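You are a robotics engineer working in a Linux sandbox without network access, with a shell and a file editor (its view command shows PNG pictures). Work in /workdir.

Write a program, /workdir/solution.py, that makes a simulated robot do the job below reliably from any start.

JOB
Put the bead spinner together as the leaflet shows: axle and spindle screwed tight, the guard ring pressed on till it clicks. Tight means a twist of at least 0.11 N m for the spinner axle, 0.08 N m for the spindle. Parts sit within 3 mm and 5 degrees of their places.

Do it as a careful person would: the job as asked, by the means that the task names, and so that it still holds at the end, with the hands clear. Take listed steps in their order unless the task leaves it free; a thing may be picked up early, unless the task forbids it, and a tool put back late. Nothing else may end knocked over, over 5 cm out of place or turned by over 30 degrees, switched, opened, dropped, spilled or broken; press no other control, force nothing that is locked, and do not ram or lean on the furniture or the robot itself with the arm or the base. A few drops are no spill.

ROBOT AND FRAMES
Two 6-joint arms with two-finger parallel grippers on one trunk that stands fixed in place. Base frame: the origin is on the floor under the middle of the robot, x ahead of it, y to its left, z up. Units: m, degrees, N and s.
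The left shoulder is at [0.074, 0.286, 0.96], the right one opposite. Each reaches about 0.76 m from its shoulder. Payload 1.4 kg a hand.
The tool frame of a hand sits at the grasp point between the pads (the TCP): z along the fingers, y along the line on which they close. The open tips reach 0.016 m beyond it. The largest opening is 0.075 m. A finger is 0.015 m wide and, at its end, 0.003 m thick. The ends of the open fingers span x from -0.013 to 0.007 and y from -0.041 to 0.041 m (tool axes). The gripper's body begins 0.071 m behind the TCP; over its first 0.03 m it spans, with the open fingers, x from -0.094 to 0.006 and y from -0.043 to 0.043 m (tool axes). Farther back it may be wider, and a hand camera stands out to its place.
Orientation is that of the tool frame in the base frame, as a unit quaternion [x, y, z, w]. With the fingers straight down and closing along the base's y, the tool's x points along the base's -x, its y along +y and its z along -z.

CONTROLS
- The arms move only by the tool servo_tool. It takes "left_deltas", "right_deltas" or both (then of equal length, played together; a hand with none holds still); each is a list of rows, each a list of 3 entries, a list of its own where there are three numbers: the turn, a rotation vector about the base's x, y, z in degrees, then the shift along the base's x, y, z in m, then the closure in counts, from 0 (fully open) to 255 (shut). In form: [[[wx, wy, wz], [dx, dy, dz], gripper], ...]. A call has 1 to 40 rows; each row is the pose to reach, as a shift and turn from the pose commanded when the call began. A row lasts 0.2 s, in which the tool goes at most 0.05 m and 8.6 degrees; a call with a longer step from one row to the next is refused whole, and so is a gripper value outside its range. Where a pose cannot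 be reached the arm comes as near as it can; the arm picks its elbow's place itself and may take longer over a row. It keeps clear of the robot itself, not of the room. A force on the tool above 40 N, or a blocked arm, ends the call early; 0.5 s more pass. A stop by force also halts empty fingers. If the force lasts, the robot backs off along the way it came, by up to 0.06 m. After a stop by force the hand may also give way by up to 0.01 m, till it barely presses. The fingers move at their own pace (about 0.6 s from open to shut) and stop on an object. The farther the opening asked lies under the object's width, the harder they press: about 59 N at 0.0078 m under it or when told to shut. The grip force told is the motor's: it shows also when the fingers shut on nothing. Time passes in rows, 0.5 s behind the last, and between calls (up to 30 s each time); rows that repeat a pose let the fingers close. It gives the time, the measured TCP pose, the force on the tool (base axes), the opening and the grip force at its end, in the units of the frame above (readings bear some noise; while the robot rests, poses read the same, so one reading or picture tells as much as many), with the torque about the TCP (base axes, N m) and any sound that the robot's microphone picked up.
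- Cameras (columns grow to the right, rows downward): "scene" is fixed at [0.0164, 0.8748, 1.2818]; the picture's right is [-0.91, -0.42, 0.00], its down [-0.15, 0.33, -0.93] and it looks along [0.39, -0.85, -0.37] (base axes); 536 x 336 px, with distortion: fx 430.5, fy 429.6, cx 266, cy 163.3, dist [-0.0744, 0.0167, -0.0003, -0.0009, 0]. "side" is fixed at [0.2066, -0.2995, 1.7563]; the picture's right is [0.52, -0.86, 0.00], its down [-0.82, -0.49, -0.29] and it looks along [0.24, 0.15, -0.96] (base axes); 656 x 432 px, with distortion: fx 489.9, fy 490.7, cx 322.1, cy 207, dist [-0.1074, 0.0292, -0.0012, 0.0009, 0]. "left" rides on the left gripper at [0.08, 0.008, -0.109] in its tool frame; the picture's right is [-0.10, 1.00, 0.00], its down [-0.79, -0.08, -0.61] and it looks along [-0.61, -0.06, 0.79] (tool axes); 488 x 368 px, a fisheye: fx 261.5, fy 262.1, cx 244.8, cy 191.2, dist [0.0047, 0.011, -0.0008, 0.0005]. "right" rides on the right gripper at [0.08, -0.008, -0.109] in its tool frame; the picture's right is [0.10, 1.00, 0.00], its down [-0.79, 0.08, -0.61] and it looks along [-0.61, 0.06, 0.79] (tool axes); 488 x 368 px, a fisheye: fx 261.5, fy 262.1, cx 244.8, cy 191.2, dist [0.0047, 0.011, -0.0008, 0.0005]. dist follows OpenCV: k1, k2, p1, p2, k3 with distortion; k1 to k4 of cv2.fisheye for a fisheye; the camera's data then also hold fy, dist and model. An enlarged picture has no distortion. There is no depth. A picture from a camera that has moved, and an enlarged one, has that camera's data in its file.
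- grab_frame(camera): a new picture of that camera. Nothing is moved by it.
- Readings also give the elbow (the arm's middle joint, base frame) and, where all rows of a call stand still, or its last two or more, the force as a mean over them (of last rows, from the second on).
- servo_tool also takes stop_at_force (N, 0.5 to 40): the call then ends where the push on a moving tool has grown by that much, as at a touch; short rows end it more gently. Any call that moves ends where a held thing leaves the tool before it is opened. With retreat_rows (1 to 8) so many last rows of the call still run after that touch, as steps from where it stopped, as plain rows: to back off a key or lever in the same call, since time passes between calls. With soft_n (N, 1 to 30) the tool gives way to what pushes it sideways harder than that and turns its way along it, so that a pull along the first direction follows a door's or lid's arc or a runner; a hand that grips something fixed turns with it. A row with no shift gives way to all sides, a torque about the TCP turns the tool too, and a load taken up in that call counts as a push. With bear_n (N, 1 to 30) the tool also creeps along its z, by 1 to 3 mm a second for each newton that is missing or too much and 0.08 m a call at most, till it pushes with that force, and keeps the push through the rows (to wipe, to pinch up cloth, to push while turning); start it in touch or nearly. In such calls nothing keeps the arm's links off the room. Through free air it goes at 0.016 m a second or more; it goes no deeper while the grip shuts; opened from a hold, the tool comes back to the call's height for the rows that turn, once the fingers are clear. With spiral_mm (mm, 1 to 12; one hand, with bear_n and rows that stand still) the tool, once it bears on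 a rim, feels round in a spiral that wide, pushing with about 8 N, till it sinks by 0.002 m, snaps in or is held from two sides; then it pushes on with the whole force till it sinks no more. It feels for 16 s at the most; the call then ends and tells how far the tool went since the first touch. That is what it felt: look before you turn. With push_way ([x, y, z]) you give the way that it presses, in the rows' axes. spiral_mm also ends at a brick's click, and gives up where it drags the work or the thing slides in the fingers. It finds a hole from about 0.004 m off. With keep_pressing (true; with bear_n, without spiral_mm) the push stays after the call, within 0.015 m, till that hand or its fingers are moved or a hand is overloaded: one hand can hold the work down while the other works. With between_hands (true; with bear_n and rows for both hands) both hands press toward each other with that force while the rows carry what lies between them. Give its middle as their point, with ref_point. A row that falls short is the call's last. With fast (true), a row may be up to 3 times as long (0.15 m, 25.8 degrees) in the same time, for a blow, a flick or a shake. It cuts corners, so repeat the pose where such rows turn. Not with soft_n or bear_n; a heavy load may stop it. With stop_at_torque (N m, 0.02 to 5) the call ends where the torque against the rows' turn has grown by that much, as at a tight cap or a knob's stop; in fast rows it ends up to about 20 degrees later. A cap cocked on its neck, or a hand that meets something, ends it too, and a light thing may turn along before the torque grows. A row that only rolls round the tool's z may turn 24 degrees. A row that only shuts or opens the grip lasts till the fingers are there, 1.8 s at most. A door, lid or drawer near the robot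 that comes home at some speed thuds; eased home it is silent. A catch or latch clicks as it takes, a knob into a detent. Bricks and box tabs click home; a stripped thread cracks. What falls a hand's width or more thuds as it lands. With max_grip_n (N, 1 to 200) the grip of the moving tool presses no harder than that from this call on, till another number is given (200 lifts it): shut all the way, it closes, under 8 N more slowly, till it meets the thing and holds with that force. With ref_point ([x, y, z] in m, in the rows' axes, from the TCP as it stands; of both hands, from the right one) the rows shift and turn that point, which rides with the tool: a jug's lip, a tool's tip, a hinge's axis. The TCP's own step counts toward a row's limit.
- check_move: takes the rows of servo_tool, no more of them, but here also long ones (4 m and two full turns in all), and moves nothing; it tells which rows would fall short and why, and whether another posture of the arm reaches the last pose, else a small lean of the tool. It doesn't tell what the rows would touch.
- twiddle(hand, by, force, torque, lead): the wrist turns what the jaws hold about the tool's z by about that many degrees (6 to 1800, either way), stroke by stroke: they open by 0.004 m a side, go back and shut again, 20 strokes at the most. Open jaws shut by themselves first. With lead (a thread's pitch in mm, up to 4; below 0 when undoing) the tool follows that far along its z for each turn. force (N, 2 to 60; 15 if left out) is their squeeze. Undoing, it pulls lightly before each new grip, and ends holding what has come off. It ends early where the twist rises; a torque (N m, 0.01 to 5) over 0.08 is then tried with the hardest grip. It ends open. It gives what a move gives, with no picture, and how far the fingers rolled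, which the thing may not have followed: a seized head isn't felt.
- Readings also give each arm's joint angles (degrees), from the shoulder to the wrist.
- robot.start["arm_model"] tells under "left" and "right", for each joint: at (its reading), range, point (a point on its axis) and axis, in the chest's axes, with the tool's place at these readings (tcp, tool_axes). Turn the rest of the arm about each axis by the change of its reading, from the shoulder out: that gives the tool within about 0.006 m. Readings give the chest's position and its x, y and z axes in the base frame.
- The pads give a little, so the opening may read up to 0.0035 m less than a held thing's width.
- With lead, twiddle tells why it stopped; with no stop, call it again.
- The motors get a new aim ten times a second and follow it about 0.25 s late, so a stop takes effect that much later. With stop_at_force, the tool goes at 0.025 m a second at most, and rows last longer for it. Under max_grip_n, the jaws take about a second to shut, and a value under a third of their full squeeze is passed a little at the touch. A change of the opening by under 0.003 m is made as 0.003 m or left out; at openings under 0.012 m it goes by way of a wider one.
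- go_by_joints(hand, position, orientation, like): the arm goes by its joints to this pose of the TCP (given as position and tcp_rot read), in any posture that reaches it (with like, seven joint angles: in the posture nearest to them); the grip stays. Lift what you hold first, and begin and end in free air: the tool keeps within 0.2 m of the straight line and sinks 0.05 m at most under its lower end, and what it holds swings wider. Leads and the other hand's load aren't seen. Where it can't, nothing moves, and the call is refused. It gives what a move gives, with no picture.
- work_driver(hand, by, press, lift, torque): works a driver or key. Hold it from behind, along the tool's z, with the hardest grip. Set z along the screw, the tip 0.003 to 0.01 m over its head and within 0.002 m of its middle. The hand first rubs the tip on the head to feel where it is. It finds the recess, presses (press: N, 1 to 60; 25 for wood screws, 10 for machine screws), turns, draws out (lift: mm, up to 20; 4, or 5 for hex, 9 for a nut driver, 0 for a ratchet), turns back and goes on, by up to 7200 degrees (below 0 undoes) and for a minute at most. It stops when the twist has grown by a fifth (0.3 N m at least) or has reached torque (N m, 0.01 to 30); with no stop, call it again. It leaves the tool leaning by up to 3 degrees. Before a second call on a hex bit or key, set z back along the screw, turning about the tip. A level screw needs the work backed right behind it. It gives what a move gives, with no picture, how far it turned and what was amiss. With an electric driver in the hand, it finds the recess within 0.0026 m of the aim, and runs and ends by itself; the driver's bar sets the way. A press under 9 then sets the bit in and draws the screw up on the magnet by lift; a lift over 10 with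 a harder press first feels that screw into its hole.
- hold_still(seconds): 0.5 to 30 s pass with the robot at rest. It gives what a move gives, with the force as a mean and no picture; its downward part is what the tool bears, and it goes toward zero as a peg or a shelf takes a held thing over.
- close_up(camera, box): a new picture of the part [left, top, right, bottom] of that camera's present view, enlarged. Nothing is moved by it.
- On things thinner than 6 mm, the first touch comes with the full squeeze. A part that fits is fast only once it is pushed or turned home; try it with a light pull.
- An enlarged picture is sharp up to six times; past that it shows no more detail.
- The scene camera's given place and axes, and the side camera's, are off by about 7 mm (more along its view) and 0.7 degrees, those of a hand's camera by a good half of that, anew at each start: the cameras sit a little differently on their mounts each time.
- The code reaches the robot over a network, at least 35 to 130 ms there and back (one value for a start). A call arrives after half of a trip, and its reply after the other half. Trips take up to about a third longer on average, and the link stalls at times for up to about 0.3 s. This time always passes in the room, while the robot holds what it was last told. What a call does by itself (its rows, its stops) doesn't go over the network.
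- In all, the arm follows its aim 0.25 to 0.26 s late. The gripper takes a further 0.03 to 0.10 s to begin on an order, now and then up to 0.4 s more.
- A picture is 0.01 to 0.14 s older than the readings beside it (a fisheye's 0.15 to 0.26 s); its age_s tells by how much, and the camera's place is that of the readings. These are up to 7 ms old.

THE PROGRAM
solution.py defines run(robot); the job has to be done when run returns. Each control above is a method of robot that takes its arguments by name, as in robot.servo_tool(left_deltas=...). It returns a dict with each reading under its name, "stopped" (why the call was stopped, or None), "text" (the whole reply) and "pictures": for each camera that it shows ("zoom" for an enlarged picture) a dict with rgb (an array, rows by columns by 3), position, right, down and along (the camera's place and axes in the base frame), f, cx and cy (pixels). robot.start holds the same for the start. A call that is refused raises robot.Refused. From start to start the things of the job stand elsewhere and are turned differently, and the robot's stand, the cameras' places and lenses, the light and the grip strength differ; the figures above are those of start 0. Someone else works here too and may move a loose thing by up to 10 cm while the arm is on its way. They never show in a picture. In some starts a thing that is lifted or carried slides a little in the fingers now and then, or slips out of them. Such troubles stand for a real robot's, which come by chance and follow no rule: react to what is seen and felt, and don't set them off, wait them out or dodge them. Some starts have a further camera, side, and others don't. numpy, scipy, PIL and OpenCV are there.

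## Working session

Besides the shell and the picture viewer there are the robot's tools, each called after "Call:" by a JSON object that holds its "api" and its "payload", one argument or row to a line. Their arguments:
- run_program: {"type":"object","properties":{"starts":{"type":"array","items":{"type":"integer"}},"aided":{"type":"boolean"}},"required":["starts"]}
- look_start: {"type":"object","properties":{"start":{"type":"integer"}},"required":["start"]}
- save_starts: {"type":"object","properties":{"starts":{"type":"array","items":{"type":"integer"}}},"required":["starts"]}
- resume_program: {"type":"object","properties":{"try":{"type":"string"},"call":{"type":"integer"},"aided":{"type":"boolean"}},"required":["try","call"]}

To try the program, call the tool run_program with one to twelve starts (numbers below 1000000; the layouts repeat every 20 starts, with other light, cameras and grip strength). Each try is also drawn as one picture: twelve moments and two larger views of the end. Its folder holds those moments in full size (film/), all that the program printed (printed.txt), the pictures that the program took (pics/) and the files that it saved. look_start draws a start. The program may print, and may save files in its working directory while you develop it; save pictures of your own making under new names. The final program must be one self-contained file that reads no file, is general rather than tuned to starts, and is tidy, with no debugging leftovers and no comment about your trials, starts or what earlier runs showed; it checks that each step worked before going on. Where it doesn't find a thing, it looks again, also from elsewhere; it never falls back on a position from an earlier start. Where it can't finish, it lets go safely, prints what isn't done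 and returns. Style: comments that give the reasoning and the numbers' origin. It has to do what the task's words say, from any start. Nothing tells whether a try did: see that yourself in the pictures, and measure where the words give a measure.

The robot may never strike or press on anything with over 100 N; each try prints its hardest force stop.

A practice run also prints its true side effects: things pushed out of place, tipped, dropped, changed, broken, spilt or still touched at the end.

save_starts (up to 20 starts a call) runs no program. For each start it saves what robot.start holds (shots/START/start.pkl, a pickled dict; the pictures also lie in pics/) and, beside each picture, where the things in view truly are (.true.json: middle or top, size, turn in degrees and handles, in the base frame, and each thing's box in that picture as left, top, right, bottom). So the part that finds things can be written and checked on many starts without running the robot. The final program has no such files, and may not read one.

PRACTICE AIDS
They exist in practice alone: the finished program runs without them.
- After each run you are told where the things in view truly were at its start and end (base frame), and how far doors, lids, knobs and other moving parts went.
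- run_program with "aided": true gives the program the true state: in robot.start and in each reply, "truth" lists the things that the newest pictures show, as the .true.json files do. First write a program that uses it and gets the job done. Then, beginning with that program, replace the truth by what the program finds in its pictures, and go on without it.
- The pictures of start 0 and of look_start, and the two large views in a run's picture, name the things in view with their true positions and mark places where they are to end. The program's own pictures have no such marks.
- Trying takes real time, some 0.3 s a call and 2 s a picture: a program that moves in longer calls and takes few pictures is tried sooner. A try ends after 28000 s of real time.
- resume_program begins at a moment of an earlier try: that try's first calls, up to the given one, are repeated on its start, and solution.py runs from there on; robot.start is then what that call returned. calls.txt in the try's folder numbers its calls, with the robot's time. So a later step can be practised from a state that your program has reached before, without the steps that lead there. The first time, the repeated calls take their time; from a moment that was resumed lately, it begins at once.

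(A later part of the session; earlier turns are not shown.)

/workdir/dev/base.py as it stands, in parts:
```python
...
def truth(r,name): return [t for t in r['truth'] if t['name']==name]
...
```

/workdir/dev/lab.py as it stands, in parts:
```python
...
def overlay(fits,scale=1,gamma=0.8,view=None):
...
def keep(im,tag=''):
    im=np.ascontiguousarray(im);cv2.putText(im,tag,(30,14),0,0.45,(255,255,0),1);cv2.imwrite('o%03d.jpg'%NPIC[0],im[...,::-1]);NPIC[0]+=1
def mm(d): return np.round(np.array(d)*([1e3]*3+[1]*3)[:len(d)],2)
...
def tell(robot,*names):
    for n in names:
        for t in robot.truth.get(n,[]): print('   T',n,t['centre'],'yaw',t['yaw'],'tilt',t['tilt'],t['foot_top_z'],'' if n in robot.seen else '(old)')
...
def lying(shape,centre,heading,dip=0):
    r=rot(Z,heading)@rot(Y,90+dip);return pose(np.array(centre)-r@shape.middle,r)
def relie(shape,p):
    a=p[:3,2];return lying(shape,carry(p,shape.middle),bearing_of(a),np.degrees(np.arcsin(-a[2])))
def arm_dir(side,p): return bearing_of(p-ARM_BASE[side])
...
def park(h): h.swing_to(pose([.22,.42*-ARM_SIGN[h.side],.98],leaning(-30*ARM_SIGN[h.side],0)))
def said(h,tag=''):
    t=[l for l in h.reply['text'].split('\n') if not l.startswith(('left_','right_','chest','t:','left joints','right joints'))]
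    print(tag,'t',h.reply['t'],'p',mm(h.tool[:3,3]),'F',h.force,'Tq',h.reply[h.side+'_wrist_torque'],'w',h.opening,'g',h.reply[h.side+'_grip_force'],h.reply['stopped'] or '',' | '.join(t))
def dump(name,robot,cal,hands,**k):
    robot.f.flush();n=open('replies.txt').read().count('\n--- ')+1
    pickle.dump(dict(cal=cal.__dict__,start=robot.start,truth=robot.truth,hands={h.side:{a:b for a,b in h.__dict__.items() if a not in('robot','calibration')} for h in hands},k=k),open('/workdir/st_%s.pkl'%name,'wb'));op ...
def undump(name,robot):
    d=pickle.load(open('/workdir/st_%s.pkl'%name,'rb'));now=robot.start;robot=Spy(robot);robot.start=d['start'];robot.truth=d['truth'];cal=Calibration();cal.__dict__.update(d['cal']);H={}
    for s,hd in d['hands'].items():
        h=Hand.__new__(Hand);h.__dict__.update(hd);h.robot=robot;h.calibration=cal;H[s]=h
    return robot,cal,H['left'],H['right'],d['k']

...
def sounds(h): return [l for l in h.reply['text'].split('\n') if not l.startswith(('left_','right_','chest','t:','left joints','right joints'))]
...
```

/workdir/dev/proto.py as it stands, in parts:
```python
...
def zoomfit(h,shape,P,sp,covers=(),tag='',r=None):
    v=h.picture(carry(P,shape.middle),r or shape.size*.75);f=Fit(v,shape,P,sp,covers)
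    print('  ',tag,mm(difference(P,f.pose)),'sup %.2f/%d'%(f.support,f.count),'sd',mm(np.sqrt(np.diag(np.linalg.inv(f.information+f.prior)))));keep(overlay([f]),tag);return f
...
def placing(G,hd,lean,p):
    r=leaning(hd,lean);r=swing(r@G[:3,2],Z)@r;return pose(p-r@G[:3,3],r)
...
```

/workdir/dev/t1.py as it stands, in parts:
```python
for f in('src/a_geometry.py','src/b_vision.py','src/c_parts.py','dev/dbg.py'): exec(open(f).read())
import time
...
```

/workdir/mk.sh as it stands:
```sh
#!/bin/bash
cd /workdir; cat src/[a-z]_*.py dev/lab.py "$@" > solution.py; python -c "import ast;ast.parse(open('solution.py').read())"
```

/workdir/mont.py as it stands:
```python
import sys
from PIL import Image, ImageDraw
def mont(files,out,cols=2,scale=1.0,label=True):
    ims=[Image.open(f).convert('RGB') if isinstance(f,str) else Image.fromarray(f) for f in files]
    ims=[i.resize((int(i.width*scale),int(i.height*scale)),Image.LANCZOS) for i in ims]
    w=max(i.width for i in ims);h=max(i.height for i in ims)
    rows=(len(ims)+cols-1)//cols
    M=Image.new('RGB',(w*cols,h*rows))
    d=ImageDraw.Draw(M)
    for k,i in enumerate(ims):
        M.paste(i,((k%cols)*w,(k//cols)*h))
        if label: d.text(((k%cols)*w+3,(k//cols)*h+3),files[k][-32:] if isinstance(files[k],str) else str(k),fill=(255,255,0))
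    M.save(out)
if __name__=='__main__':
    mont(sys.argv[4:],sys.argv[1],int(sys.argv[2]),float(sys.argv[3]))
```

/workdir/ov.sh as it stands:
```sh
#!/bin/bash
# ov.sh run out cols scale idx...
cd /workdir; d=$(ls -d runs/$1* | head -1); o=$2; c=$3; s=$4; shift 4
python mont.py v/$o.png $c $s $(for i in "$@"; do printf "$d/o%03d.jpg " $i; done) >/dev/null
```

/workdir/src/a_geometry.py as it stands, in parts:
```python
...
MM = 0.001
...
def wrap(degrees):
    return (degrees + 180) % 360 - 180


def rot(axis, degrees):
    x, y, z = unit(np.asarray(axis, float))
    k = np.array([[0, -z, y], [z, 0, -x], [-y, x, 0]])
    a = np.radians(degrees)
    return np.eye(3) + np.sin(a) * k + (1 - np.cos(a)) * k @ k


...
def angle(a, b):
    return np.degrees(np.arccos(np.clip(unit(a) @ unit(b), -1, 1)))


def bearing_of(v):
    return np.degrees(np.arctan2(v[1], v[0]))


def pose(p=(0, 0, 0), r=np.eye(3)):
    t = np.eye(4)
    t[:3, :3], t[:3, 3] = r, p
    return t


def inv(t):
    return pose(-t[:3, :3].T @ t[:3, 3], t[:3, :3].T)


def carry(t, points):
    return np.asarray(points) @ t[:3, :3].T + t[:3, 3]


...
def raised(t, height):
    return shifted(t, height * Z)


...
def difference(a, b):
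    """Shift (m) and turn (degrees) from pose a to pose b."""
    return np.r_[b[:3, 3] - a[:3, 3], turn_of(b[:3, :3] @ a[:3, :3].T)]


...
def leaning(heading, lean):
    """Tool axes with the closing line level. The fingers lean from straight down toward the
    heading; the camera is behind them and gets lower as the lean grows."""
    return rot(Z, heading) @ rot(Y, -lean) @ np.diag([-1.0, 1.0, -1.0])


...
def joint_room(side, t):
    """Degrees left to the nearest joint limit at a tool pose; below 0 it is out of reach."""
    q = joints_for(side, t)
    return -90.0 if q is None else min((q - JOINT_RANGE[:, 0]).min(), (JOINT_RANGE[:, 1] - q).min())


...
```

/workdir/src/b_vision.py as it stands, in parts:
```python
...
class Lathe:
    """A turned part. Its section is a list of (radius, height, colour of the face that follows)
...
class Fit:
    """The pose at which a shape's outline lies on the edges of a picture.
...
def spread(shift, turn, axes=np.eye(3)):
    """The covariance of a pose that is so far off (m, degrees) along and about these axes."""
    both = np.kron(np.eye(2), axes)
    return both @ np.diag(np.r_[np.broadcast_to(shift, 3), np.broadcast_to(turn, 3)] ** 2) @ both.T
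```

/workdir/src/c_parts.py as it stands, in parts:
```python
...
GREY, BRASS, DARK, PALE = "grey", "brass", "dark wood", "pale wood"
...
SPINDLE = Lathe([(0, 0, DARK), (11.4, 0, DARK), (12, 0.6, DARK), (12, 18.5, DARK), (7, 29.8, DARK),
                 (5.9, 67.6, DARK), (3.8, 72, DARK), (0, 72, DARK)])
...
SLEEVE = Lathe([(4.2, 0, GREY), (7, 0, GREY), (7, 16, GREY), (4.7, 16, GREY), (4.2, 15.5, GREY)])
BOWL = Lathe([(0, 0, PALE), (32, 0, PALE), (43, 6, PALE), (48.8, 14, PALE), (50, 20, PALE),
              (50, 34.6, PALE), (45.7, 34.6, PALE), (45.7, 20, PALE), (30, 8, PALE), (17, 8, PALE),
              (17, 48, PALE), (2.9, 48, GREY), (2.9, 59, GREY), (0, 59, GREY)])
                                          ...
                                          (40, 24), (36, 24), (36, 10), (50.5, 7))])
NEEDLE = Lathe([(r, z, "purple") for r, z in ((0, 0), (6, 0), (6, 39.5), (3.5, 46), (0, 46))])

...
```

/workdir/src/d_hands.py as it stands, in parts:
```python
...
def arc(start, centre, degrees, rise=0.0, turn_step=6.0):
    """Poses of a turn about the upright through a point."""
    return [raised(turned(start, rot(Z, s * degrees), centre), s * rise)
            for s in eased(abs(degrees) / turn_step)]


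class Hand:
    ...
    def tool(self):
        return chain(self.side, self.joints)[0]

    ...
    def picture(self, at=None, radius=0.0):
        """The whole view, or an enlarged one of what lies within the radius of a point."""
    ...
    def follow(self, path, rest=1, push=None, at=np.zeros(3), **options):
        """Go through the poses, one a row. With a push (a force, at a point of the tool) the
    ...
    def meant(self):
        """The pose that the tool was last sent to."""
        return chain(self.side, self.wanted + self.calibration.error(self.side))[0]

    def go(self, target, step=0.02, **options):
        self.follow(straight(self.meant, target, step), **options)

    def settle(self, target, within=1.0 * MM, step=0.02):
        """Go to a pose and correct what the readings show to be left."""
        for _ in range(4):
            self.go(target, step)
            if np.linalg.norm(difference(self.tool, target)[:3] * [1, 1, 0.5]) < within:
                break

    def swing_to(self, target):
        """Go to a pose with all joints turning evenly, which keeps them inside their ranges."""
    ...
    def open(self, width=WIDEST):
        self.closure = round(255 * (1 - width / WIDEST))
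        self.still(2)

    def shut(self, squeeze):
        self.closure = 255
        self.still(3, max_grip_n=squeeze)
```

View /workdir/v/o.png

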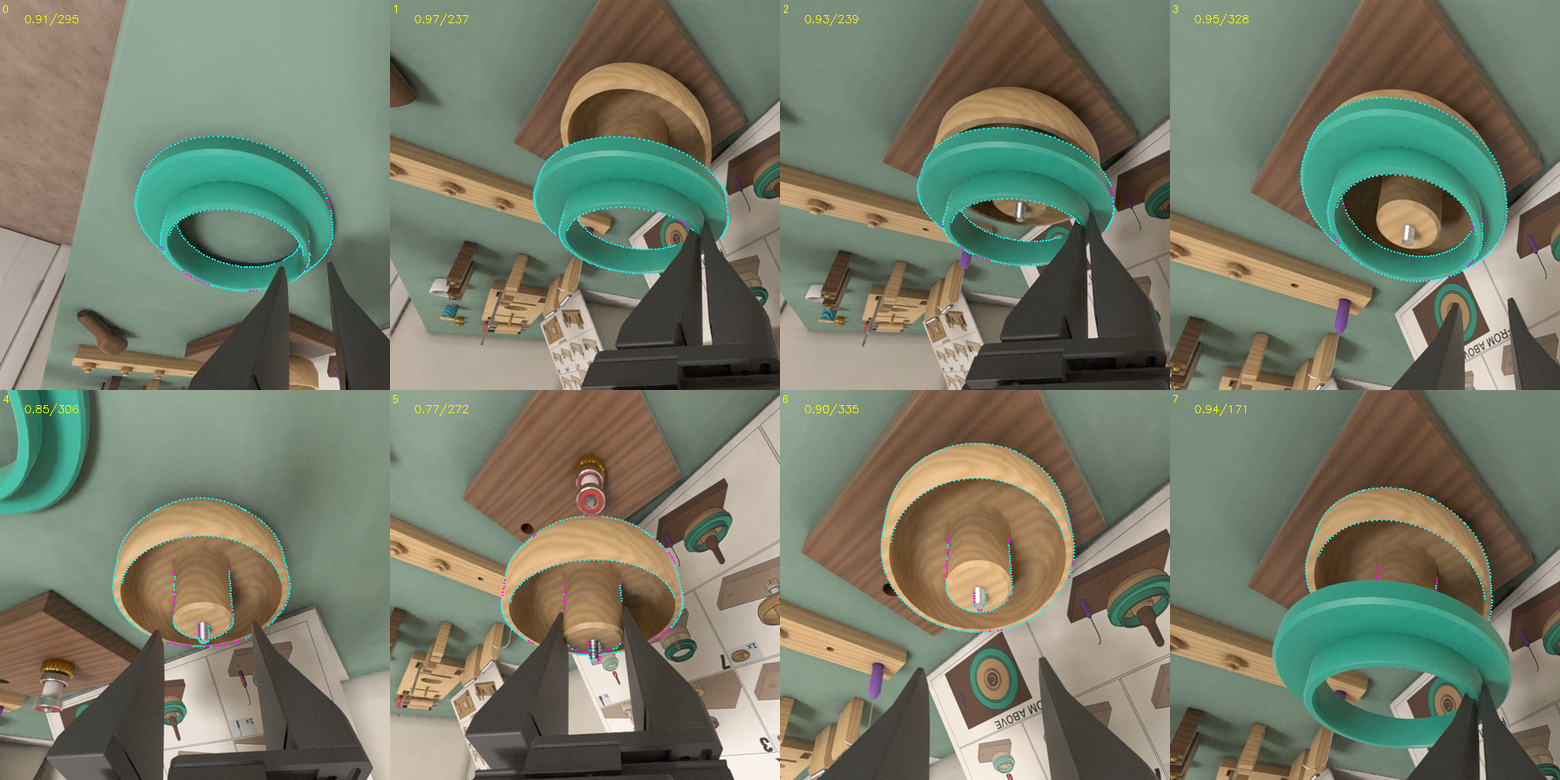

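```bash
cd /workdir; python - <<'EOF'
s=open('src/c_parts.py').read()
a=s.index("BOWL = Lathe");b=s.index("NEEDLE = Lathe")
s=s[:a]+'''BOWL = Lathe([(r, z, PALE) for r, z in ((0, 0), (34, 0), (44.8, 5.3), (48.7, 13.3), (50, 17), (50, 33.8),
                                        (49.2, 34.6), (46.6, 34.6), (45.8, 33.8), (45.8, 20), (30, 8),
                                        (17, 8), (17, 46.8), (15.3, 48.5))]
             + [(2.9, 48.5, GREY), (2.9, 58.4, GREY), (2.3, 59, GREY), (0, 59, GREY)])
RING = Lathe([(r, z, "teal") for r, z in ((50.5, 0), (53.5, 0), (53.5, 8.9), (52.2, 10.4), (39.5, 12),
                                          (39.5, 23.9), (35.9, 23.9), (35.9, 6.2), (50.5, 6.6))])
'''+s[b:]
open('src/c_parts.py','w').write(s)
EOF
cat > dev/x15.py <<'EOF'
def run(robot):
    robot,cal,L,R,k=undump('pressed',robot);B=k['B'];Q=pose(k['Q'][:3,3]);L.go(raised(L.meant,.06));park(L);h=R
    c=np.array(robot.truth['spindle'][0]['centre']);PHI=72
    def grasp(P): return P@pose([0,0,.050],leaning(0,PHI))@pose([0,0,-.0115])
    P=lying(SPINDLE,c,122,7);T=grasp(P);print('room',joint_room('right',T))
    h.swing_to(raised(T,.12));h.open(.035)
    for up,sh in((.06,.008),(.025,.003)):
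        h.settle(raised(grasp(P),up));f=zoomfit(h,SPINDLE,P,spread([sh,sh,.0015],[1,1,sh*1e3]),tag='spindle');P=relie(SPINDLE,f.pose)
    T=grasp(P);h.settle(T,.0015,.006);print(mm(difference(T,h.tool)),'low',mm(carry(h.tool,[[-.006,0,.016],[-.097,0,-.048]])[:,2]))
    G=inv(h.tool)@P
    h.shut(30);said(h,'shut');h.go(raised(h.tool,.16));said(h,'up')
    hd=arm_dir('right',B[:3,3])+20;top=.059
    def place(d): return placing(G,hd,PHI,B[:3,3]+top*Z+d)
    print('room',joint_room('right',place(0*Z)));h.swing_to(place(.07*Z));Q=raised(B,.028)
    for up in(.05,.012):
        h.settle(place(up*Z))
        f=zoomfit(h,SPINDLE,h.tool@G,spread(.002,3),tag='held');G=inv(h.tool)@f.pose
        f=zoomfit(h,RING,Q,spread(.003,[.7,.7,.01]),[(SPINDLE,h.tool@G),(BOWL,B)],tag='ring');Q=pose(f.pose[:3,3]);B=raised(Q,-.028)
        tell(robot,'spindle','spinner bowl');print('est',mm(carry(h.tool@G,SPINDLE.middle)),'tilt',angle((h.tool@G)[:3,2],Z),mm(B[:3,3]))
    h.settle(place(.004*Z));v=h.picture(B[:3,3]+top*Z,.03);keep(v.lens['rgb'])
    dump('shover',robot,cal,[L,R],G=G,B=B,hd=hd)
    out=rot(Z,hd)@X;side=np.cross(Z,out);tip=G[:3,3]
    for i,o in enumerate((0,2,-2)):
        d=o*MM*out
        h.settle(place(d+.002*Z),.0007);a=carry(h.tool,tip)-B[:3,3]-top*Z
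        h.follow([place(d)]*4,push=-2*Z,at=tip);b=carry(h.tool,tip)-B[:3,3]-top*Z
        v=h.picture(B[:3,3]+top*Z,.03);keep(v.lens['rgb'],str(o));print(o,'hover',mm([a@out,a@side,a[2]]),'down',mm([b@out,b@side,b[2]]),h.force,sounds(h));tell(robot,'spindle','spinner bowl')
        dump('speck%d'%i,robot,cal,[L,R],G=G,B=B,hd=hd)
        if b[2]<-.0025: break
        h.go(place(d+.003*Z))
EOF
./mk.sh dev/proto.py dev/x15.py
```

```text
(no output)
```

Call:
{"api": "resume_program", "payload": {
  "try": "026_start10",
  "call": 446,
  "aided": true
}}

```text
start 10: the program crashed; ended at 612 s after 0 calls; force stops 0; side effects: none; picture: runs/027_start10/film.png
truly, at the start (base frame, m): spinner foot middle [0.464, -0.097, 0.75], turned -87.0 degrees; ball bearing middle [0.388, -0.274, 0.768], turned 91.0 degrees; ball bearing middle [0.304, -0.276, 0.768], turned 91.0 degrees; spacer sleeve middle [0.346, -0.275, 0.773], turned 91.0 degrees; spinner bowl middle [0.459, 0.086, 0.77], turned 88.0 degrees; beading needle middle [0.476, -0.275, 0.796], turned 111.0 degrees; spinner axle middle [0.335, -0.083, 0.753], turned -11.0 degrees; guard ring middle [0.331, 0.064, 0.752], turned -84.0 degrees; spindle middle [0.296, -0.159, 0.75], turned -178.0 degrees; peg block middle [0.394, -0.274, 0.755], turned -89.0 degrees; brake cheek middle [0.358, -0.465, 0.774], turned -93.0 degrees; plain cheek middle [0.428, -0.465, 0.771], turned -86.0 degrees; coil bridge middle [0.503, -0.425, 0.779], turned 3.0 degrees; leaflet middle [0.64, -0.075, 0.873], turned -90.0 degrees; brake cheek middle [0.358, -0.545, 0.774], turned -87.0 degrees; plain cheek middle [0.428, -0.545, 0.771], turned -94.0 degrees
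truly, at the end (base frame, m): spinner foot middle [0.457, -0.102, 0.75], turned -100.0 degrees; spinner bowl middle [0.461, -0.079, 0.803], turned 75.0 degrees; beading needle middle [0.475, -0.275, 0.796], turned 111.0 degrees; guard ring middle [0.461, -0.08, 0.814], turned -83.0 degrees; spindle middle [0.296, -0.159, 0.75], turned -178.0 degrees; leaflet middle [0.64, -0.075, 0.873], turned -90.0 degrees; peg block middle [0.393, -0.274, 0.755], turned -89.0 degrees; brake cheek middle [0.358, -0.465, 0.774], turned -93.0 degrees; brake cheek middle [0.358, -0.545, 0.774], turned -87.0 degrees; plain cheek middle [0.428, -0.465, 0.771], turned -86.0 degrees; plain cheek middle [0.428, -0.545, 0.771], turned -94.0 degrees; coil bridge middle [0.503, -0.425, 0.779], turned 3.0 degrees; seed bead dish middle [0.333, -0.67, 0.753], turned 90.0 degrees; coil bridge middle [0.503, -0.535, 0.779], turned -3.0 degrees
Traceback (most recent call last):
  File "solution.py", line 888, in run
    robot,cal,L,R,k=undump('pressed',robot);B=k['B'];Q=pose(k['Q'][:3,3]);L.go(raised(L.meant,.06));park(L);h=R
                                                                          ~~~~^^^^^^^^^^^^^^^^^^^^^
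  File "solution.py", line 745, in go
    self.follow(straight(self.meant, target, step), **options)
    ~~~~~~~~~~~^^^^^^^^^^^^^^^^^^^^^^^^^^^^^^^^^^^^^^^^^^^^^^^
  File "solution.py", line 865, in _logged
    _follow(s,path,rest,push,at,**o);a.update(read=s.read.copy(),aim=s.aim.copy(),wanted=s.wanted.copy(),slack=s.slack.copy(),opening=s.opening,text='reach' in s.reply['text'])
    ~~~~~~~^^^^^^^^^^^^^^^^^^^^^^^^^
  File "solution.py", line 709, in follow
    raise Trouble(f"the {self.side} arm cannot reach there")
<run_path>.Trouble: the left arm cannot reach there
```

```bash
cd /workdir; ./ov.sh 027 o 4 0.8 0 1 2 3 4 5 6 7; cat runs/027_start10/dumps.txt
```

```text
Traceback (most recent call last):
  File "/workdir/mont.py", line 15, in <module>
    mont(sys.argv[4:],sys.argv[1],int(sys.argv[2]),float(sys.argv[3]))
    ~~~~^^^^^^^^^^^^^^^^^^^^^^^^^^^^^^^^^^^^^^^^^^^^^^^^^^^^^^^^^^^^^^
  File "/workdir/mont.py", line 4, in mont
    ims=[Image.open(f).convert('RGB') if isinstance(f,str) else Image.fromarray(f) for f in files]
         ~~~~~~~~~~^^^
FileNotFoundError: [Errno 2] No such file or directory: 'runs/027_start10/o000.jpg'
cat: runs/027_start10/dumps.txt: No such file or directory
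```

View /workdir/v/o.png

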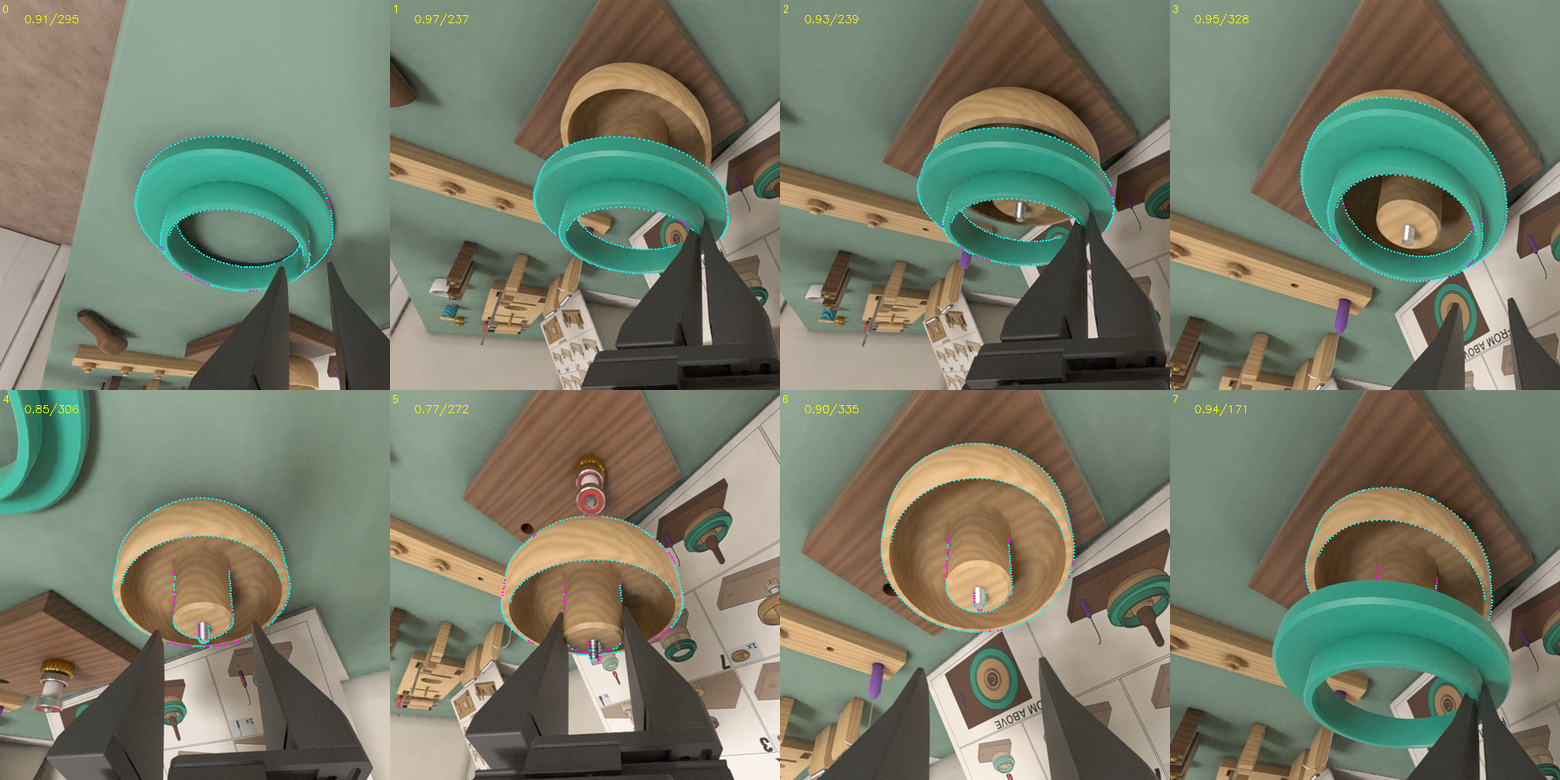

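```bash
cd /workdir; sed -i 's/L.go(raised(L.meant,.06));park(L)/park(L)/' dev/x15.py; ./mk.sh dev/proto.py dev/x15.py
```

```text
(no output)
```

Call:
{"api": "resume_program", "payload": {
  "try": "026_start10",
  "call": 446,
  "aided": true
}}

```text
start 10: the program ran to its end; ended at 661 s after 33 calls; force stops 0; side effects: sp spindle is still touched; picture: runs/028_start10/film.png
truly, at the start (base frame, m): spinner foot middle [0.464, -0.097, 0.75], turned -87.0 degrees; ball bearing middle [0.388, -0.274, 0.768], turned 91.0 degrees; ball bearing middle [0.304, -0.276, 0.768], turned 91.0 degrees; spacer sleeve middle [0.346, -0.275, 0.773], turned 91.0 degrees; spinner bowl middle [0.459, 0.086, 0.77], turned 88.0 degrees; beading needle middle [0.476, -0.275, 0.796], turned 111.0 degrees; spinner axle middle [0.335, -0.083, 0.753], turned -11.0 degrees; guard ring middle [0.331, 0.064, 0.752], turned -84.0 degrees; spindle middle [0.296, -0.159, 0.75], turned -178.0 degrees; peg block middle [0.394, -0.274, 0.755], turned -89.0 degrees; brake cheek middle [0.358, -0.465, 0.774], turned -93.0 degrees; plain cheek middle [0.428, -0.465, 0.771], turned -86.0 degrees; coil bridge middle [0.503, -0.425, 0.779], turned 3.0 degrees; leaflet middle [0.64, -0.075, 0.873], turned -90.0 degrees; brake cheek middle [0.358, -0.545, 0.774], turned -87.0 degrees; plain cheek middle [0.428, -0.545, 0.771], turned -94.0 degrees
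truly, at the end (base frame, m): spinner foot middle [0.456, -0.103, 0.75], turned -100.0 degrees; spinner bowl middle [0.46, -0.08, 0.803], turned 75.0 degrees; beading needle middle [0.475, -0.275, 0.796], turned 111.0 degrees; guard ring middle [0.46, -0.08, 0.814], turned -83.0 degrees; spindle middle [0.46, -0.079, 0.864], turned -143.0 degrees; leaflet middle [0.64, -0.075, 0.873], turned -90.0 degrees; peg block middle [0.393, -0.274, 0.755], turned -89.0 degrees; coil bridge middle [0.503, -0.425, 0.779], turned 3.0 degrees; plain cheek middle [0.428, -0.465, 0.771], turned -86.0 degrees; brake cheek middle [0.358, -0.465, 0.774], turned -93.0 degrees
room 50.953492346312174
   spindle [-4.88 -4.33 -2.42  2.02  1.37  1.98] sup 0.96/181 sd [0.06 0.06 0.51 0.65 0.86 0.11]
   spindle [ 0.1   0.21 -0.92  0.46  0.31  0.17] sup 0.92/178 sd [0.05 0.05 0.42 0.64 0.85 0.1 ]
[ 0.08  1.04  0.47  0.1  -0.    0.3 ] low [741.59 766.98]
shut t 639.1 p [ 279.63 -147.73  758.48] F [0.  0.9 1. ] Tq [-0.01, 0.06, 0.0] w 0.0119 g 29.3  
up t 642.1 p [ 280.74 -147.79  917.71] F [-0.7  0.2 -1.8] Tq [0.03, 0.0, 0.0] w 0.0119 g 28.9  
room 33.34067243083831
   held [-0.8  -1.52  0.97 -0.83  0.92  0.  ] sup 0.92/119 sd [0.21 0.28 0.03 0.26 0.19 3.  ]
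   ring [ 2.3   4.25 -3.85  0.63 -0.64  0.  ] sup 0.61/79 sd [0.47 0.69 0.18 0.34 0.26 0.01]
   T spindle [0.46, -0.079, 0.919] yaw -142.0 tilt 3 [0.882, 0.956] 
   T spinner bowl [0.461, -0.079, 0.803] yaw 75.0 tilt 0 [0.774, 0.833] 
est [456.92 -81.17 918.41] tilt 1.5597703823104379 [459.24 -76.12 769.83]
   held [ 0.93  0.13 -1.09  0.13 -0.   -0.  ] sup 0.92/119 sd [0.19 0.26 0.03 0.24 0.18 3.  ]
   ring [-2.64 -3.34  3.39  0.26 -0.19  0.  ] sup 0.81/231 sd [0.07 0.1  0.04 0.07 0.07 0.01]
   T spindle [0.463, -0.076, 0.873] yaw -142.0 tilt 2 [0.836, 0.909] 
   T spinner bowl [0.461, -0.079, 0.803] yaw 75.0 tilt 0 [0.774, 0.833] 
est [458.82 -75.95 872.64] tilt 0.5409259691474617 [456.61 -79.46 773.22]
0 hover [-1.38  1.14  0.52] down [-2.45 -0.63 -4.16] [-1.1  0.4  2. ] []
   T spindle [0.46, -0.079, 0.864] yaw -143.0 tilt 1 [0.828, 0.9] 
   T spinner bowl [0.46, -0.08, 0.803] yaw 75.0 tilt 1 [0.773, 0.834]
```

```bash
cd /workdir; ./ov.sh 028 o 4 0.8 0 1 2 3 4 5 6 7; cat runs/028_start10/dumps.txt
```

```text
shover call 27 t 655.4
speck0 call 33 t 660.9
```

View /workdir/v/o.png

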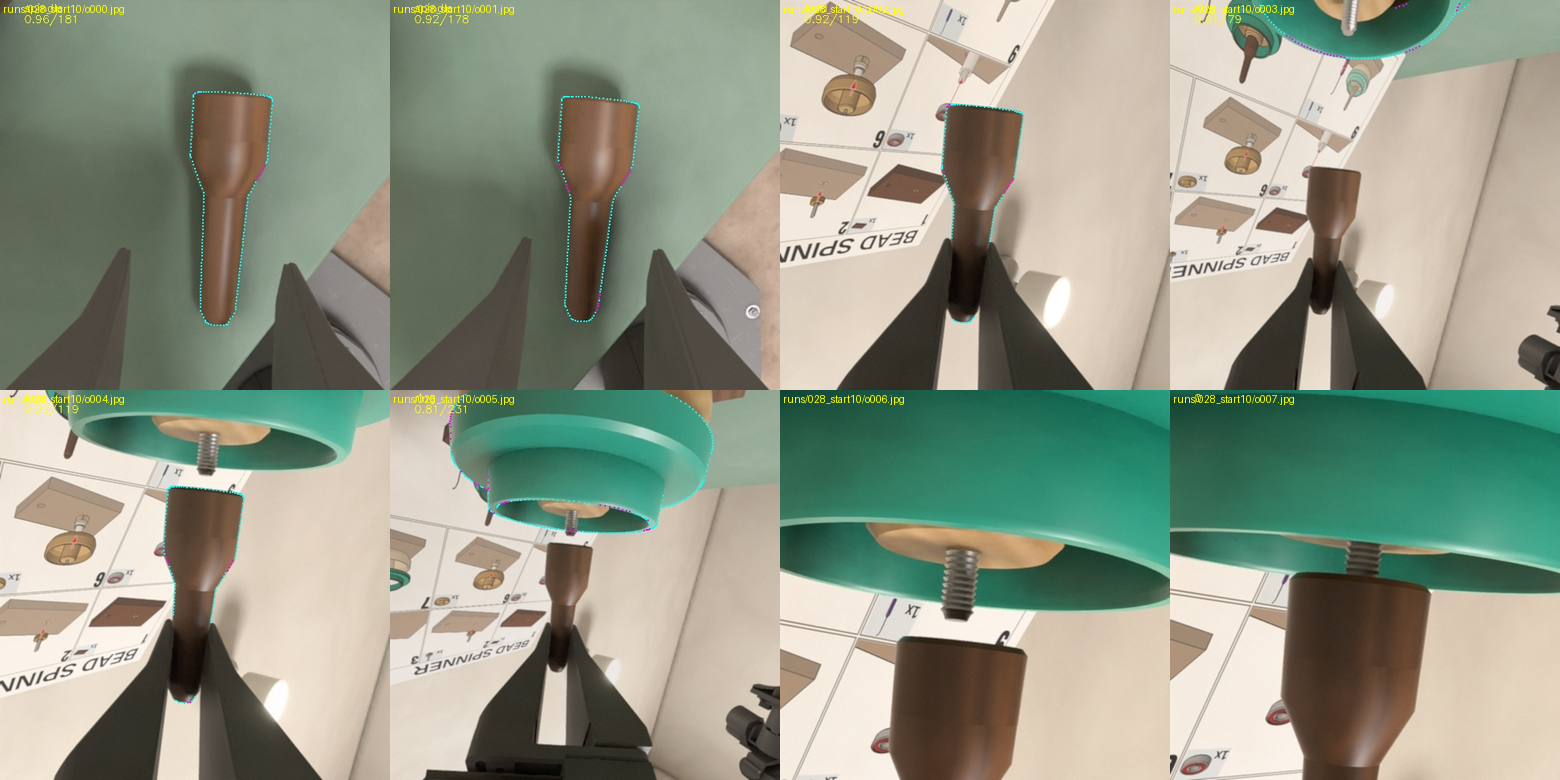

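```bash
cd /workdir; cat > dev/x16.py <<'EOF'
def run(robot):
    robot,cal,L,R,k=undump('speck0',robot);B=k['B']
    R.follow([R.tool]*3,push=np.zeros(3));R.open(.035);R.go(raised(R.tool,.05));a=arm_dir('right',B[:3,3]);LEAN=35;S=raised(B,.054)
    def at(hd,h): 
        r=leaning(hd,LEAN);return pose(S[:3,3]+h*Z-r@[0,0,.008],r)
    print([round(joint_room('right',at(a+d,.055))) for d in range(-90,91,15)])
    R.swing_to(at(a+50,.095));f=zoomfit(R,SPINDLE,S,spread([.003,.003,.002],[2,2,.01]),[(RING,raised(B,.028))],tag='on');tell(robot,'spindle','spinner bowl','guard ring');S=pose(f.pose[:3,3])
    R.settle(at(a+50,.055));dump('sgrip',robot,cal,[L,R],B=B,S=S)
    for i,F in enumerate((2,2,6,12,20,3)):
        R.shut(40);c=S[:3,3];tq=[]
        R.follow([R.meant],push=-F*Z,at=np.array([0,0,.008]))
        for j in range(2):
            R.follow(arc(R.meant,c,-50),push=-F*Z,at=np.array([0,0,.008]));lag=difference(R.tool,R.meant);tq.append((round(float(lag[5]),1),R.reply['right_wrist_torque'][2]))
        print(i,F,tq,mm(lag[:3]),R.force,R.opening,sounds(R))
        R.follow([R.meant],push=np.zeros(3));R.open(.03)
        R.follow(arc(R.meant,c,wrap(a+50-bearing_of(R.meant[:3,2])),turn_step=7))
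        v=R.picture();print('    ',*[(robot.truth[n][0]['yaw'],robot.truth[n][0]['tilt'],robot.truth[n][0]['foot_top_z']) for n in('spindle','spinner bowl','guard ring')],robot.truth['spinner foot'][0]['centre'])
        R.go(at(a+50,.055))
    keep(v.lens['rgb'])
EOF
./mk.sh dev/proto.py dev/x16.py
```

```text
(no output)
```

Call:
{"api": "resume_program", "payload": {
  "try": "028_start10",
  "call": 479,
  "aided": true
}}

```text
start 10: the program ran to its end; ended at 778 s after 63 calls; force stops 0; side effects: none; picture: runs/029_start10/film.png
truly, at the start (base frame, m): spinner foot middle [0.464, -0.097, 0.75], turned -87.0 degrees; ball bearing middle [0.388, -0.274, 0.768], turned 91.0 degrees; ball bearing middle [0.304, -0.276, 0.768], turned 91.0 degrees; spacer sleeve middle [0.346, -0.275, 0.773], turned 91.0 degrees; spinner bowl middle [0.459, 0.086, 0.77], turned 88.0 degrees; beading needle middle [0.476, -0.275, 0.796], turned 111.0 degrees; spinner axle middle [0.335, -0.083, 0.753], turned -11.0 degrees; guard ring middle [0.331, 0.064, 0.752], turned -84.0 degrees; spindle middle [0.296, -0.159, 0.75], turned -178.0 degrees; peg block middle [0.394, -0.274, 0.755], turned -89.0 degrees; brake cheek middle [0.358, -0.465, 0.774], turned -93.0 degrees; plain cheek middle [0.428, -0.465, 0.771], turned -86.0 degrees; coil bridge middle [0.503, -0.425, 0.779], turned 3.0 degrees; leaflet middle [0.64, -0.075, 0.873], turned -90.0 degrees; brake cheek middle [0.358, -0.545, 0.774], turned -87.0 degrees; plain cheek middle [0.428, -0.545, 0.771], turned -94.0 degrees
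truly, at the end (base frame, m): spinner foot middle [0.456, -0.103, 0.75], turned -100.0 degrees; spinner bowl middle [0.459, -0.08, 0.803], turned -115.0 degrees; beading needle middle [0.475, -0.275, 0.796], turned 111.0 degrees; guard ring middle [0.459, -0.08, 0.814], turned 87.0 degrees; spindle middle [0.459, -0.08, 0.863], turned -24.0 degrees; leaflet middle [0.64, -0.075, 0.873], turned -90.0 degrees; peg block middle [0.393, -0.274, 0.755], turned -89.0 degrees; coil bridge middle [0.503, -0.425, 0.779], turned 3.0 degrees; plain cheek middle [0.428, -0.465, 0.771], turned -86.0 degrees; brake cheek middle [0.358, -0.465, 0.774], turned -93.0 degrees
[10, 26, 41, 53, 62, 67, 69, 67, 62, 53, 41, 26, 10]
   on [-1.86 -0.21  0.11 -0.52  0.1  -0.  ] sup 0.87/166 sd [0.06 0.24 0.35 0.44 0.08 0.01]
   T spindle [0.46, -0.08, 0.864] yaw -143.0 tilt 0 [0.828, 0.9] 
   T spinner bowl [0.461, -0.08, 0.803] yaw 75.0 tilt 0 [0.774, 0.833] 
   T guard ring [0.461, -0.08, 0.814] yaw -83.0 tilt 0 [0.802, 0.826] 
0 2 [(0.0, -0.03), (0.2, 0.02)] [0.49 1.52 2.08] [-0.4 -0.9  0.1] 0.0119 []
     (117.0, 0, [0.828, 0.9]) (-25.0, 0, [0.774, 0.833]) (177.0, 0, [0.802, 0.826]) [0.456, -0.103, 0.75]
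1 2 [(-0.1, 0.06), (-0.1, 0.1)] [ 0.1   2.52 -0.11] [ 2.3 -0.4  2.9] 0.0115 []
     (17.0, 0, [0.828, 0.9]) (-95.0, 0, [0.774, 0.833]) (108.0, 0, [0.802, 0.826]) [0.456, -0.103, 0.75]
2 6 [(-0.4, 0.02), (-0.8, 0.03)] [-1.    2.29  0.92] [ 0.4 -2.4  7.6] 0.0113 []
     (-83.0, 0, [0.828, 0.9]) (-96.0, 0, [0.774, 0.833]) (106.0, 0, [0.802, 0.826]) [0.456, -0.103, 0.75]
3 12 [(-0.3, 0.06), (-0.5, 0.02)] [0.11 3.6  3.45] [ 0.8 -1.8 12.2] 0.0113 []
     (176.0, 0, [0.827, 0.899]) (-98.0, 0, [0.774, 0.833]) (104.0, 0, [0.802, 0.826]) [0.456, -0.103, 0.75]
4 20 [(-0.3, 0.07), (-1.2, 0.02)] [3.59 3.95 7.41] [-0.5 -2.5 21.6] 0.0115 []
     (77.0, 0, [0.827, 0.899]) (-99.0, 0, [0.774, 0.833]) (103.0, 0, [0.802, 0.826]) [0.456, -0.103, 0.75]
5 3 [(0.2, 0.01), (-0.1, 0.06)] [-0.3  2.5  0.6] [2.7 1.3 2.8] 0.0115 []
     (-24.0, 0, [0.827, 0.899]) (-115.0, 0, [0.774, 0.833]) (87.0, 0, [0.802, 0.826]) [0.456, -0.103, 0.75]
```

```bash
cd /workdir; cat runs/029_start10/dumps.txt; cat > dev/x17.py <<'EOF'
def run(robot):
    robot,cal,L,R,k=undump('sgrip',robot);B=k['B'];S=k['S'];a=arm_dir('right',B[:3,3]);LEAN=35;t0=time.time()
    def at(hd,h): 
        r=leaning(hd,LEAN);return pose(S[:3,3]+h*Z-r@[0,0,.008],r)
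    pt=np.array([0,0,.008])
    for i in range(19):
        R.shut(40);c=S[:3,3];F=8
        R.follow([R.meant]*4+arc(R.meant,c,-120),push=-F*Z,at=pt);lag=difference(R.tool,R.meant);tq=R.reply['right_wrist_torque'][2]
        R.follow([R.meant],push=np.zeros(3));R.open(.03)
        R.follow(arc(R.meant,c,wrap(a+60-bearing_of(R.meant[:3,2])),turn_step=7))
        v=R.picture(S[:3,3]+.03*Z,.06);f=Fit(v,SPINDLE,S,spread([.002,.002,.002],[1,1,.01]),[(RING,raised(B,.028))]);S=pose(f.pose[:3,3])
        print(i,mm(lag),tq,*[(robot.truth[n][0]['yaw'],robot.truth[n][0]['foot_top_z'][0]) for n in('spindle','spinner bowl')],robot.truth['spinner foot'][0]['centre'][:2],mm(S[:3,3]),round(f.support,2))
        R.go(at(a+60,.055))
    keep(overlay([f]));print(time.time()-t0);dump('seated',robot,cal,[L,R],B=B,S=S)
EOF
./mk.sh dev/proto.py dev/x17.py
```

```text
sgrip call 9 t 672.4
```

Call:
{"api": "resume_program", "payload": {
  "try": "029_start10",
  "call": 488,
  "aided": true
}}

```text
start 10: the program ran to its end; ended at 1012 s after 133 calls; force stops 0; side effects: none; picture: runs/030_start10/film.png
truly, at the start (base frame, m): spinner foot middle [0.464, -0.097, 0.75], turned -87.0 degrees; ball bearing middle [0.388, -0.274, 0.768], turned 91.0 degrees; ball bearing middle [0.304, -0.276, 0.768], turned 91.0 degrees; spacer sleeve middle [0.346, -0.275, 0.773], turned 91.0 degrees; spinner bowl middle [0.459, 0.086, 0.77], turned 88.0 degrees; beading needle middle [0.476, -0.275, 0.796], turned 111.0 degrees; spinner axle middle [0.335, -0.083, 0.753], turned -11.0 degrees; guard ring middle [0.331, 0.064, 0.752], turned -84.0 degrees; spindle middle [0.296, -0.159, 0.75], turned -178.0 degrees; peg block middle [0.394, -0.274, 0.755], turned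 -89.0 degrees; brake cheek middle [0.358, -0.465, 0.774], turned -93.0 degrees; plain cheek middle [0.428, -0.465, 0.771], turned -86.0 degrees; coil bridge middle [0.503, -0.425, 0.779], turned 3.0 degrees; leaflet middle [0.64, -0.075, 0.873], turned -90.0 degrees; brake cheek middle [0.358, -0.545, 0.774], turned -87.0 degrees; plain cheek middle [0.428, -0.545, 0.771], turned -94.0 degrees
truly, at the end (base frame, m): spinner foot middle [0.456, -0.103, 0.75], turned -100.0 degrees; spinner bowl middle [0.46, -0.079, 0.803], turned -70.0 degrees; beading needle middle [0.475, -0.275, 0.796], turned 111.0 degrees; guard ring middle [0.46, -0.079, 0.814], turned 133.0 degrees; spindle middle [0.46, -0.079, 0.858], turned 95.0 degrees; leaflet middle [0.64, -0.075, 0.873], turned -90.0 degrees; peg block middle [0.393, -0.274, 0.755], turned -89.0 degrees; coil bridge middle [0.503, -0.425, 0.779], turned 3.0 degrees; plain cheek middle [0.428, -0.465, 0.771], turned -86.0 degrees; brake cheek middle [0.358, -0.465, 0.774], turned -93.0 degrees
0 [ 1.87  2.31  4.12 -0.23 -0.94  0.42] -0.01 (97.0, 0.828) (70.0, 0.774) [0.456, -0.103] [454.53 -81.69 827.85] 0.9
1 [ 2.08 -0.04  0.18 -0.14 -0.94 -0.62] -0.01 (-23.0, 0.827) (69.0, 0.774) [0.456, -0.103] [454.34 -81.95 827.73] 0.9
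2 [ 1.01  0.2   1.88 -0.28 -0.91 -0.54] 0.01 (-143.0, 0.827) (68.0, 0.774) [0.456, -0.103] [454.7  -81.38 827.13] 0.89
3 [ 0.9   1.27  2.02 -0.46 -0.87 -0.7 ] 0.06 (97.0, 0.827) (66.0, 0.774) [0.456, -0.103] [454.67 -81.62 827.08] 0.87
4 [ 1.53 -0.07  1.72 -0.18 -0.82 -0.76] 0.02 (-23.0, 0.826) (65.0, 0.774) [0.456, -0.103] [454.62 -81.5  826.6 ] 0.92
5 [ 1.79  0.84  1.96 -0.44 -1.35 -0.43] 0.06 (-143.0, 0.826) (63.0, 0.774) [0.456, -0.103] [454.76 -82.15 826.37] 0.91
6 [ 1.46  0.6   2.96 -0.65 -1.15 -0.37] 0.03 (96.0, 0.826) (61.0, 0.774) [0.456, -0.103] [454.41 -81.66 826.12] 0.87
7 [ 1.48  0.6   1.27 -0.28 -1.03 -0.64] 0.01 (-24.0, 0.825) (60.0, 0.774) [0.456, -0.103] [454.51 -82.13 825.63] 0.86
8 [ 1.77 -0.17  1.85 -0.24 -1.03 -0.4 ] 0.0 (-144.0, 0.825) (59.0, 0.774) [0.456, -0.103] [454.55 -81.69 825.14] 0.91
9 [ 1.81 -0.05  2.42 -0.08 -1.03 -0.1 ] 0.05 (96.0, 0.825) (57.0, 0.774) [0.456, -0.103] [454.63 -81.75 824.96] 0.89
10 [ 1.72  0.02  3.64 -0.46 -1.01 -0.83] 0.03 (-24.0, 0.824) (55.0, 0.774) [0.456, -0.103] [454.74 -81.99 824.65] 0.88
11 [ 1.81  0.55  1.78 -0.36 -1.22 -0.18] 0.03 (-144.0, 0.824) (54.0, 0.774) [0.456, -0.103] [454.42 -81.74 824.51] 0.88
12 [ 2.3   0.24  3.06 -0.38 -0.88 -0.57] 0.01 (96.0, 0.824) (53.0, 0.774) [0.456, -0.103] [454.5  -82.27 823.96] 0.86
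13 [ 1.39  0.19  2.62 -0.48 -1.08 -0.45] 0.01 (-24.0, 0.823) (51.0, 0.774) [0.456, -0.103] [454.67 -82.34 823.48] 0.87
14 [ 1.85 -0.18  1.89 -0.17 -0.78 -0.39] 0.01 (-144.0, 0.823) (50.0, 0.774) [0.456, -0.103] [454.87 -81.57 823.2 ] 0.81
15 [ 1.15  0.28  1.34 -0.31 -1.13 -0.63] 0.05 (96.0, 0.823) (48.0, 0.774) [0.456, -0.103] [454.88 -81.8  822.89] 0.82
16 [ 2.25 -0.63  1.72 -0.24 -1.03 -0.74] 0.01 (-25.0, 0.822) (47.0, 0.774) [0.456, -0.103] [456.06 -81.47 822.46] 0.83
17 [ 2.15  0.68  1.69 -0.28 -1.03 -0.64] 0.01 (-145.0, 0.822) (45.0, 0.774) [0.456, -0.103] [454.37 -82.21 822.35] 0.87
18 [ 0.85  0.44  0.24  0.03 -0.73 -0.57] 0.09 (95.0, 0.822) (-70.0, 0.774) [0.456, -0.103] [455.27 -82.27 822.32] 0.87
757.3177998065948
```

```bash
cd /workdir; for d in runs/0{04,09,14,15,16,18,21,23,24,25,28,29,30}*; do echo $d $(stat -c %y $d/solution.py | cut -c12-19) first-pic $(ls -tr $d/pics/* | head -1 | xargs stat -c %y | cut -c12-19) o000 $(stat -c %y $d/o000.jpg 2>/dev/null| cut -c12-19) replies $(stat -c '%w %y' $d/replies.txt 2>/dev/null| cut -c12-19,47-55) film $(stat -c %y $d/film.png | cut -c12-19) $(tail -1 $d/calls.txt); done
```

```text
runs/004_start10 19:48:49 first-pic 00:00:00 o000 replies film 00:00:00 136 155.3 s hold_still
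runs/004_start16 19:48:51 first-pic 00:00:00 o000 replies film 00:00:00 136 156.6 s hold_still
runs/009_start22 20:26:13 first-pic 00:00:00 o000 replies 20:26:14 20:28:07 film 00:00:00 88 106.0 s servo_tool
runs/009_start31 20:26:12 first-pic 00:00:00 o000 replies 20:26:14 20:28:07 film 00:00:00 88 108.1 s servo_tool
runs/014_start11 20:47:41 first-pic 00:00:00 o000 20:47:53 replies 20:47:43 20:50:01 film 00:00:00 60 100.8 s servo_tool
runs/014_start2 20:47:42 first-pic 00:00:00 o000 20:47:55 replies 20:47:43 20:50:00 film 00:00:00 60 98.5 s servo_tool
runs/015_start10 20:51:57 first-pic 00:00:00 o000 20:52:07 replies 20:51:59 20:54:05 film 00:00:00 72 83.2 s servo_tool
runs/016_start10 20:55:37 first-pic 00:00:00 o000 21:02:07 replies 20:56:42 21:02:07 film 00:00:00 188 316.2 s servo_tool
runs/018_start10 21:10:18 first-pic 00:00:00 o000 21:11:53 replies 21:10:19 21:11:53 film 00:00:00 238 378.6 s servo_tool
runs/021_start10 21:21:30 first-pic 00:00:00 o000 21:21:43 replies 21:21:31 21:24:26 film 00:00:00 355 502.0 s servo_tool
runs/023_start10 21:31:14 first-pic 00:00:00 o000 21:31:28 replies 21:31:16 21:34:38 film 00:00:00 355 517.5 s grab_frame
runs/024_start10 21:35:39 first-pic 00:00:00 o000 21:38:46 replies 21:38:38 21:39:55 film 00:00:00 385 552.4 s close_up
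runs/025_start10 21:41:19 first-pic 00:00:00 o000 21:42:31 replies 21:42:18 21:43:38 film 00:00:00 426 595.0 s close_up
runs/028_start10 21:51:46 first-pic 00:00:00 o000 21:52:04 replies 21:51:48 21:52:58 film 00:00:00 479 661.0 s close_up
runs/029_start10 21:54:46 first-pic 00:00:00 o000 21:55:55 replies 21:55:43 22:00:03 film 00:00:00 542 778.1 s servo_tool
runs/030_start10 22:03:44 first-pic 00:00:00 o000 22:16:35 replies 22:03:58 22:16:35 film 00:00:00 621 1011.6 s servo_tool
```

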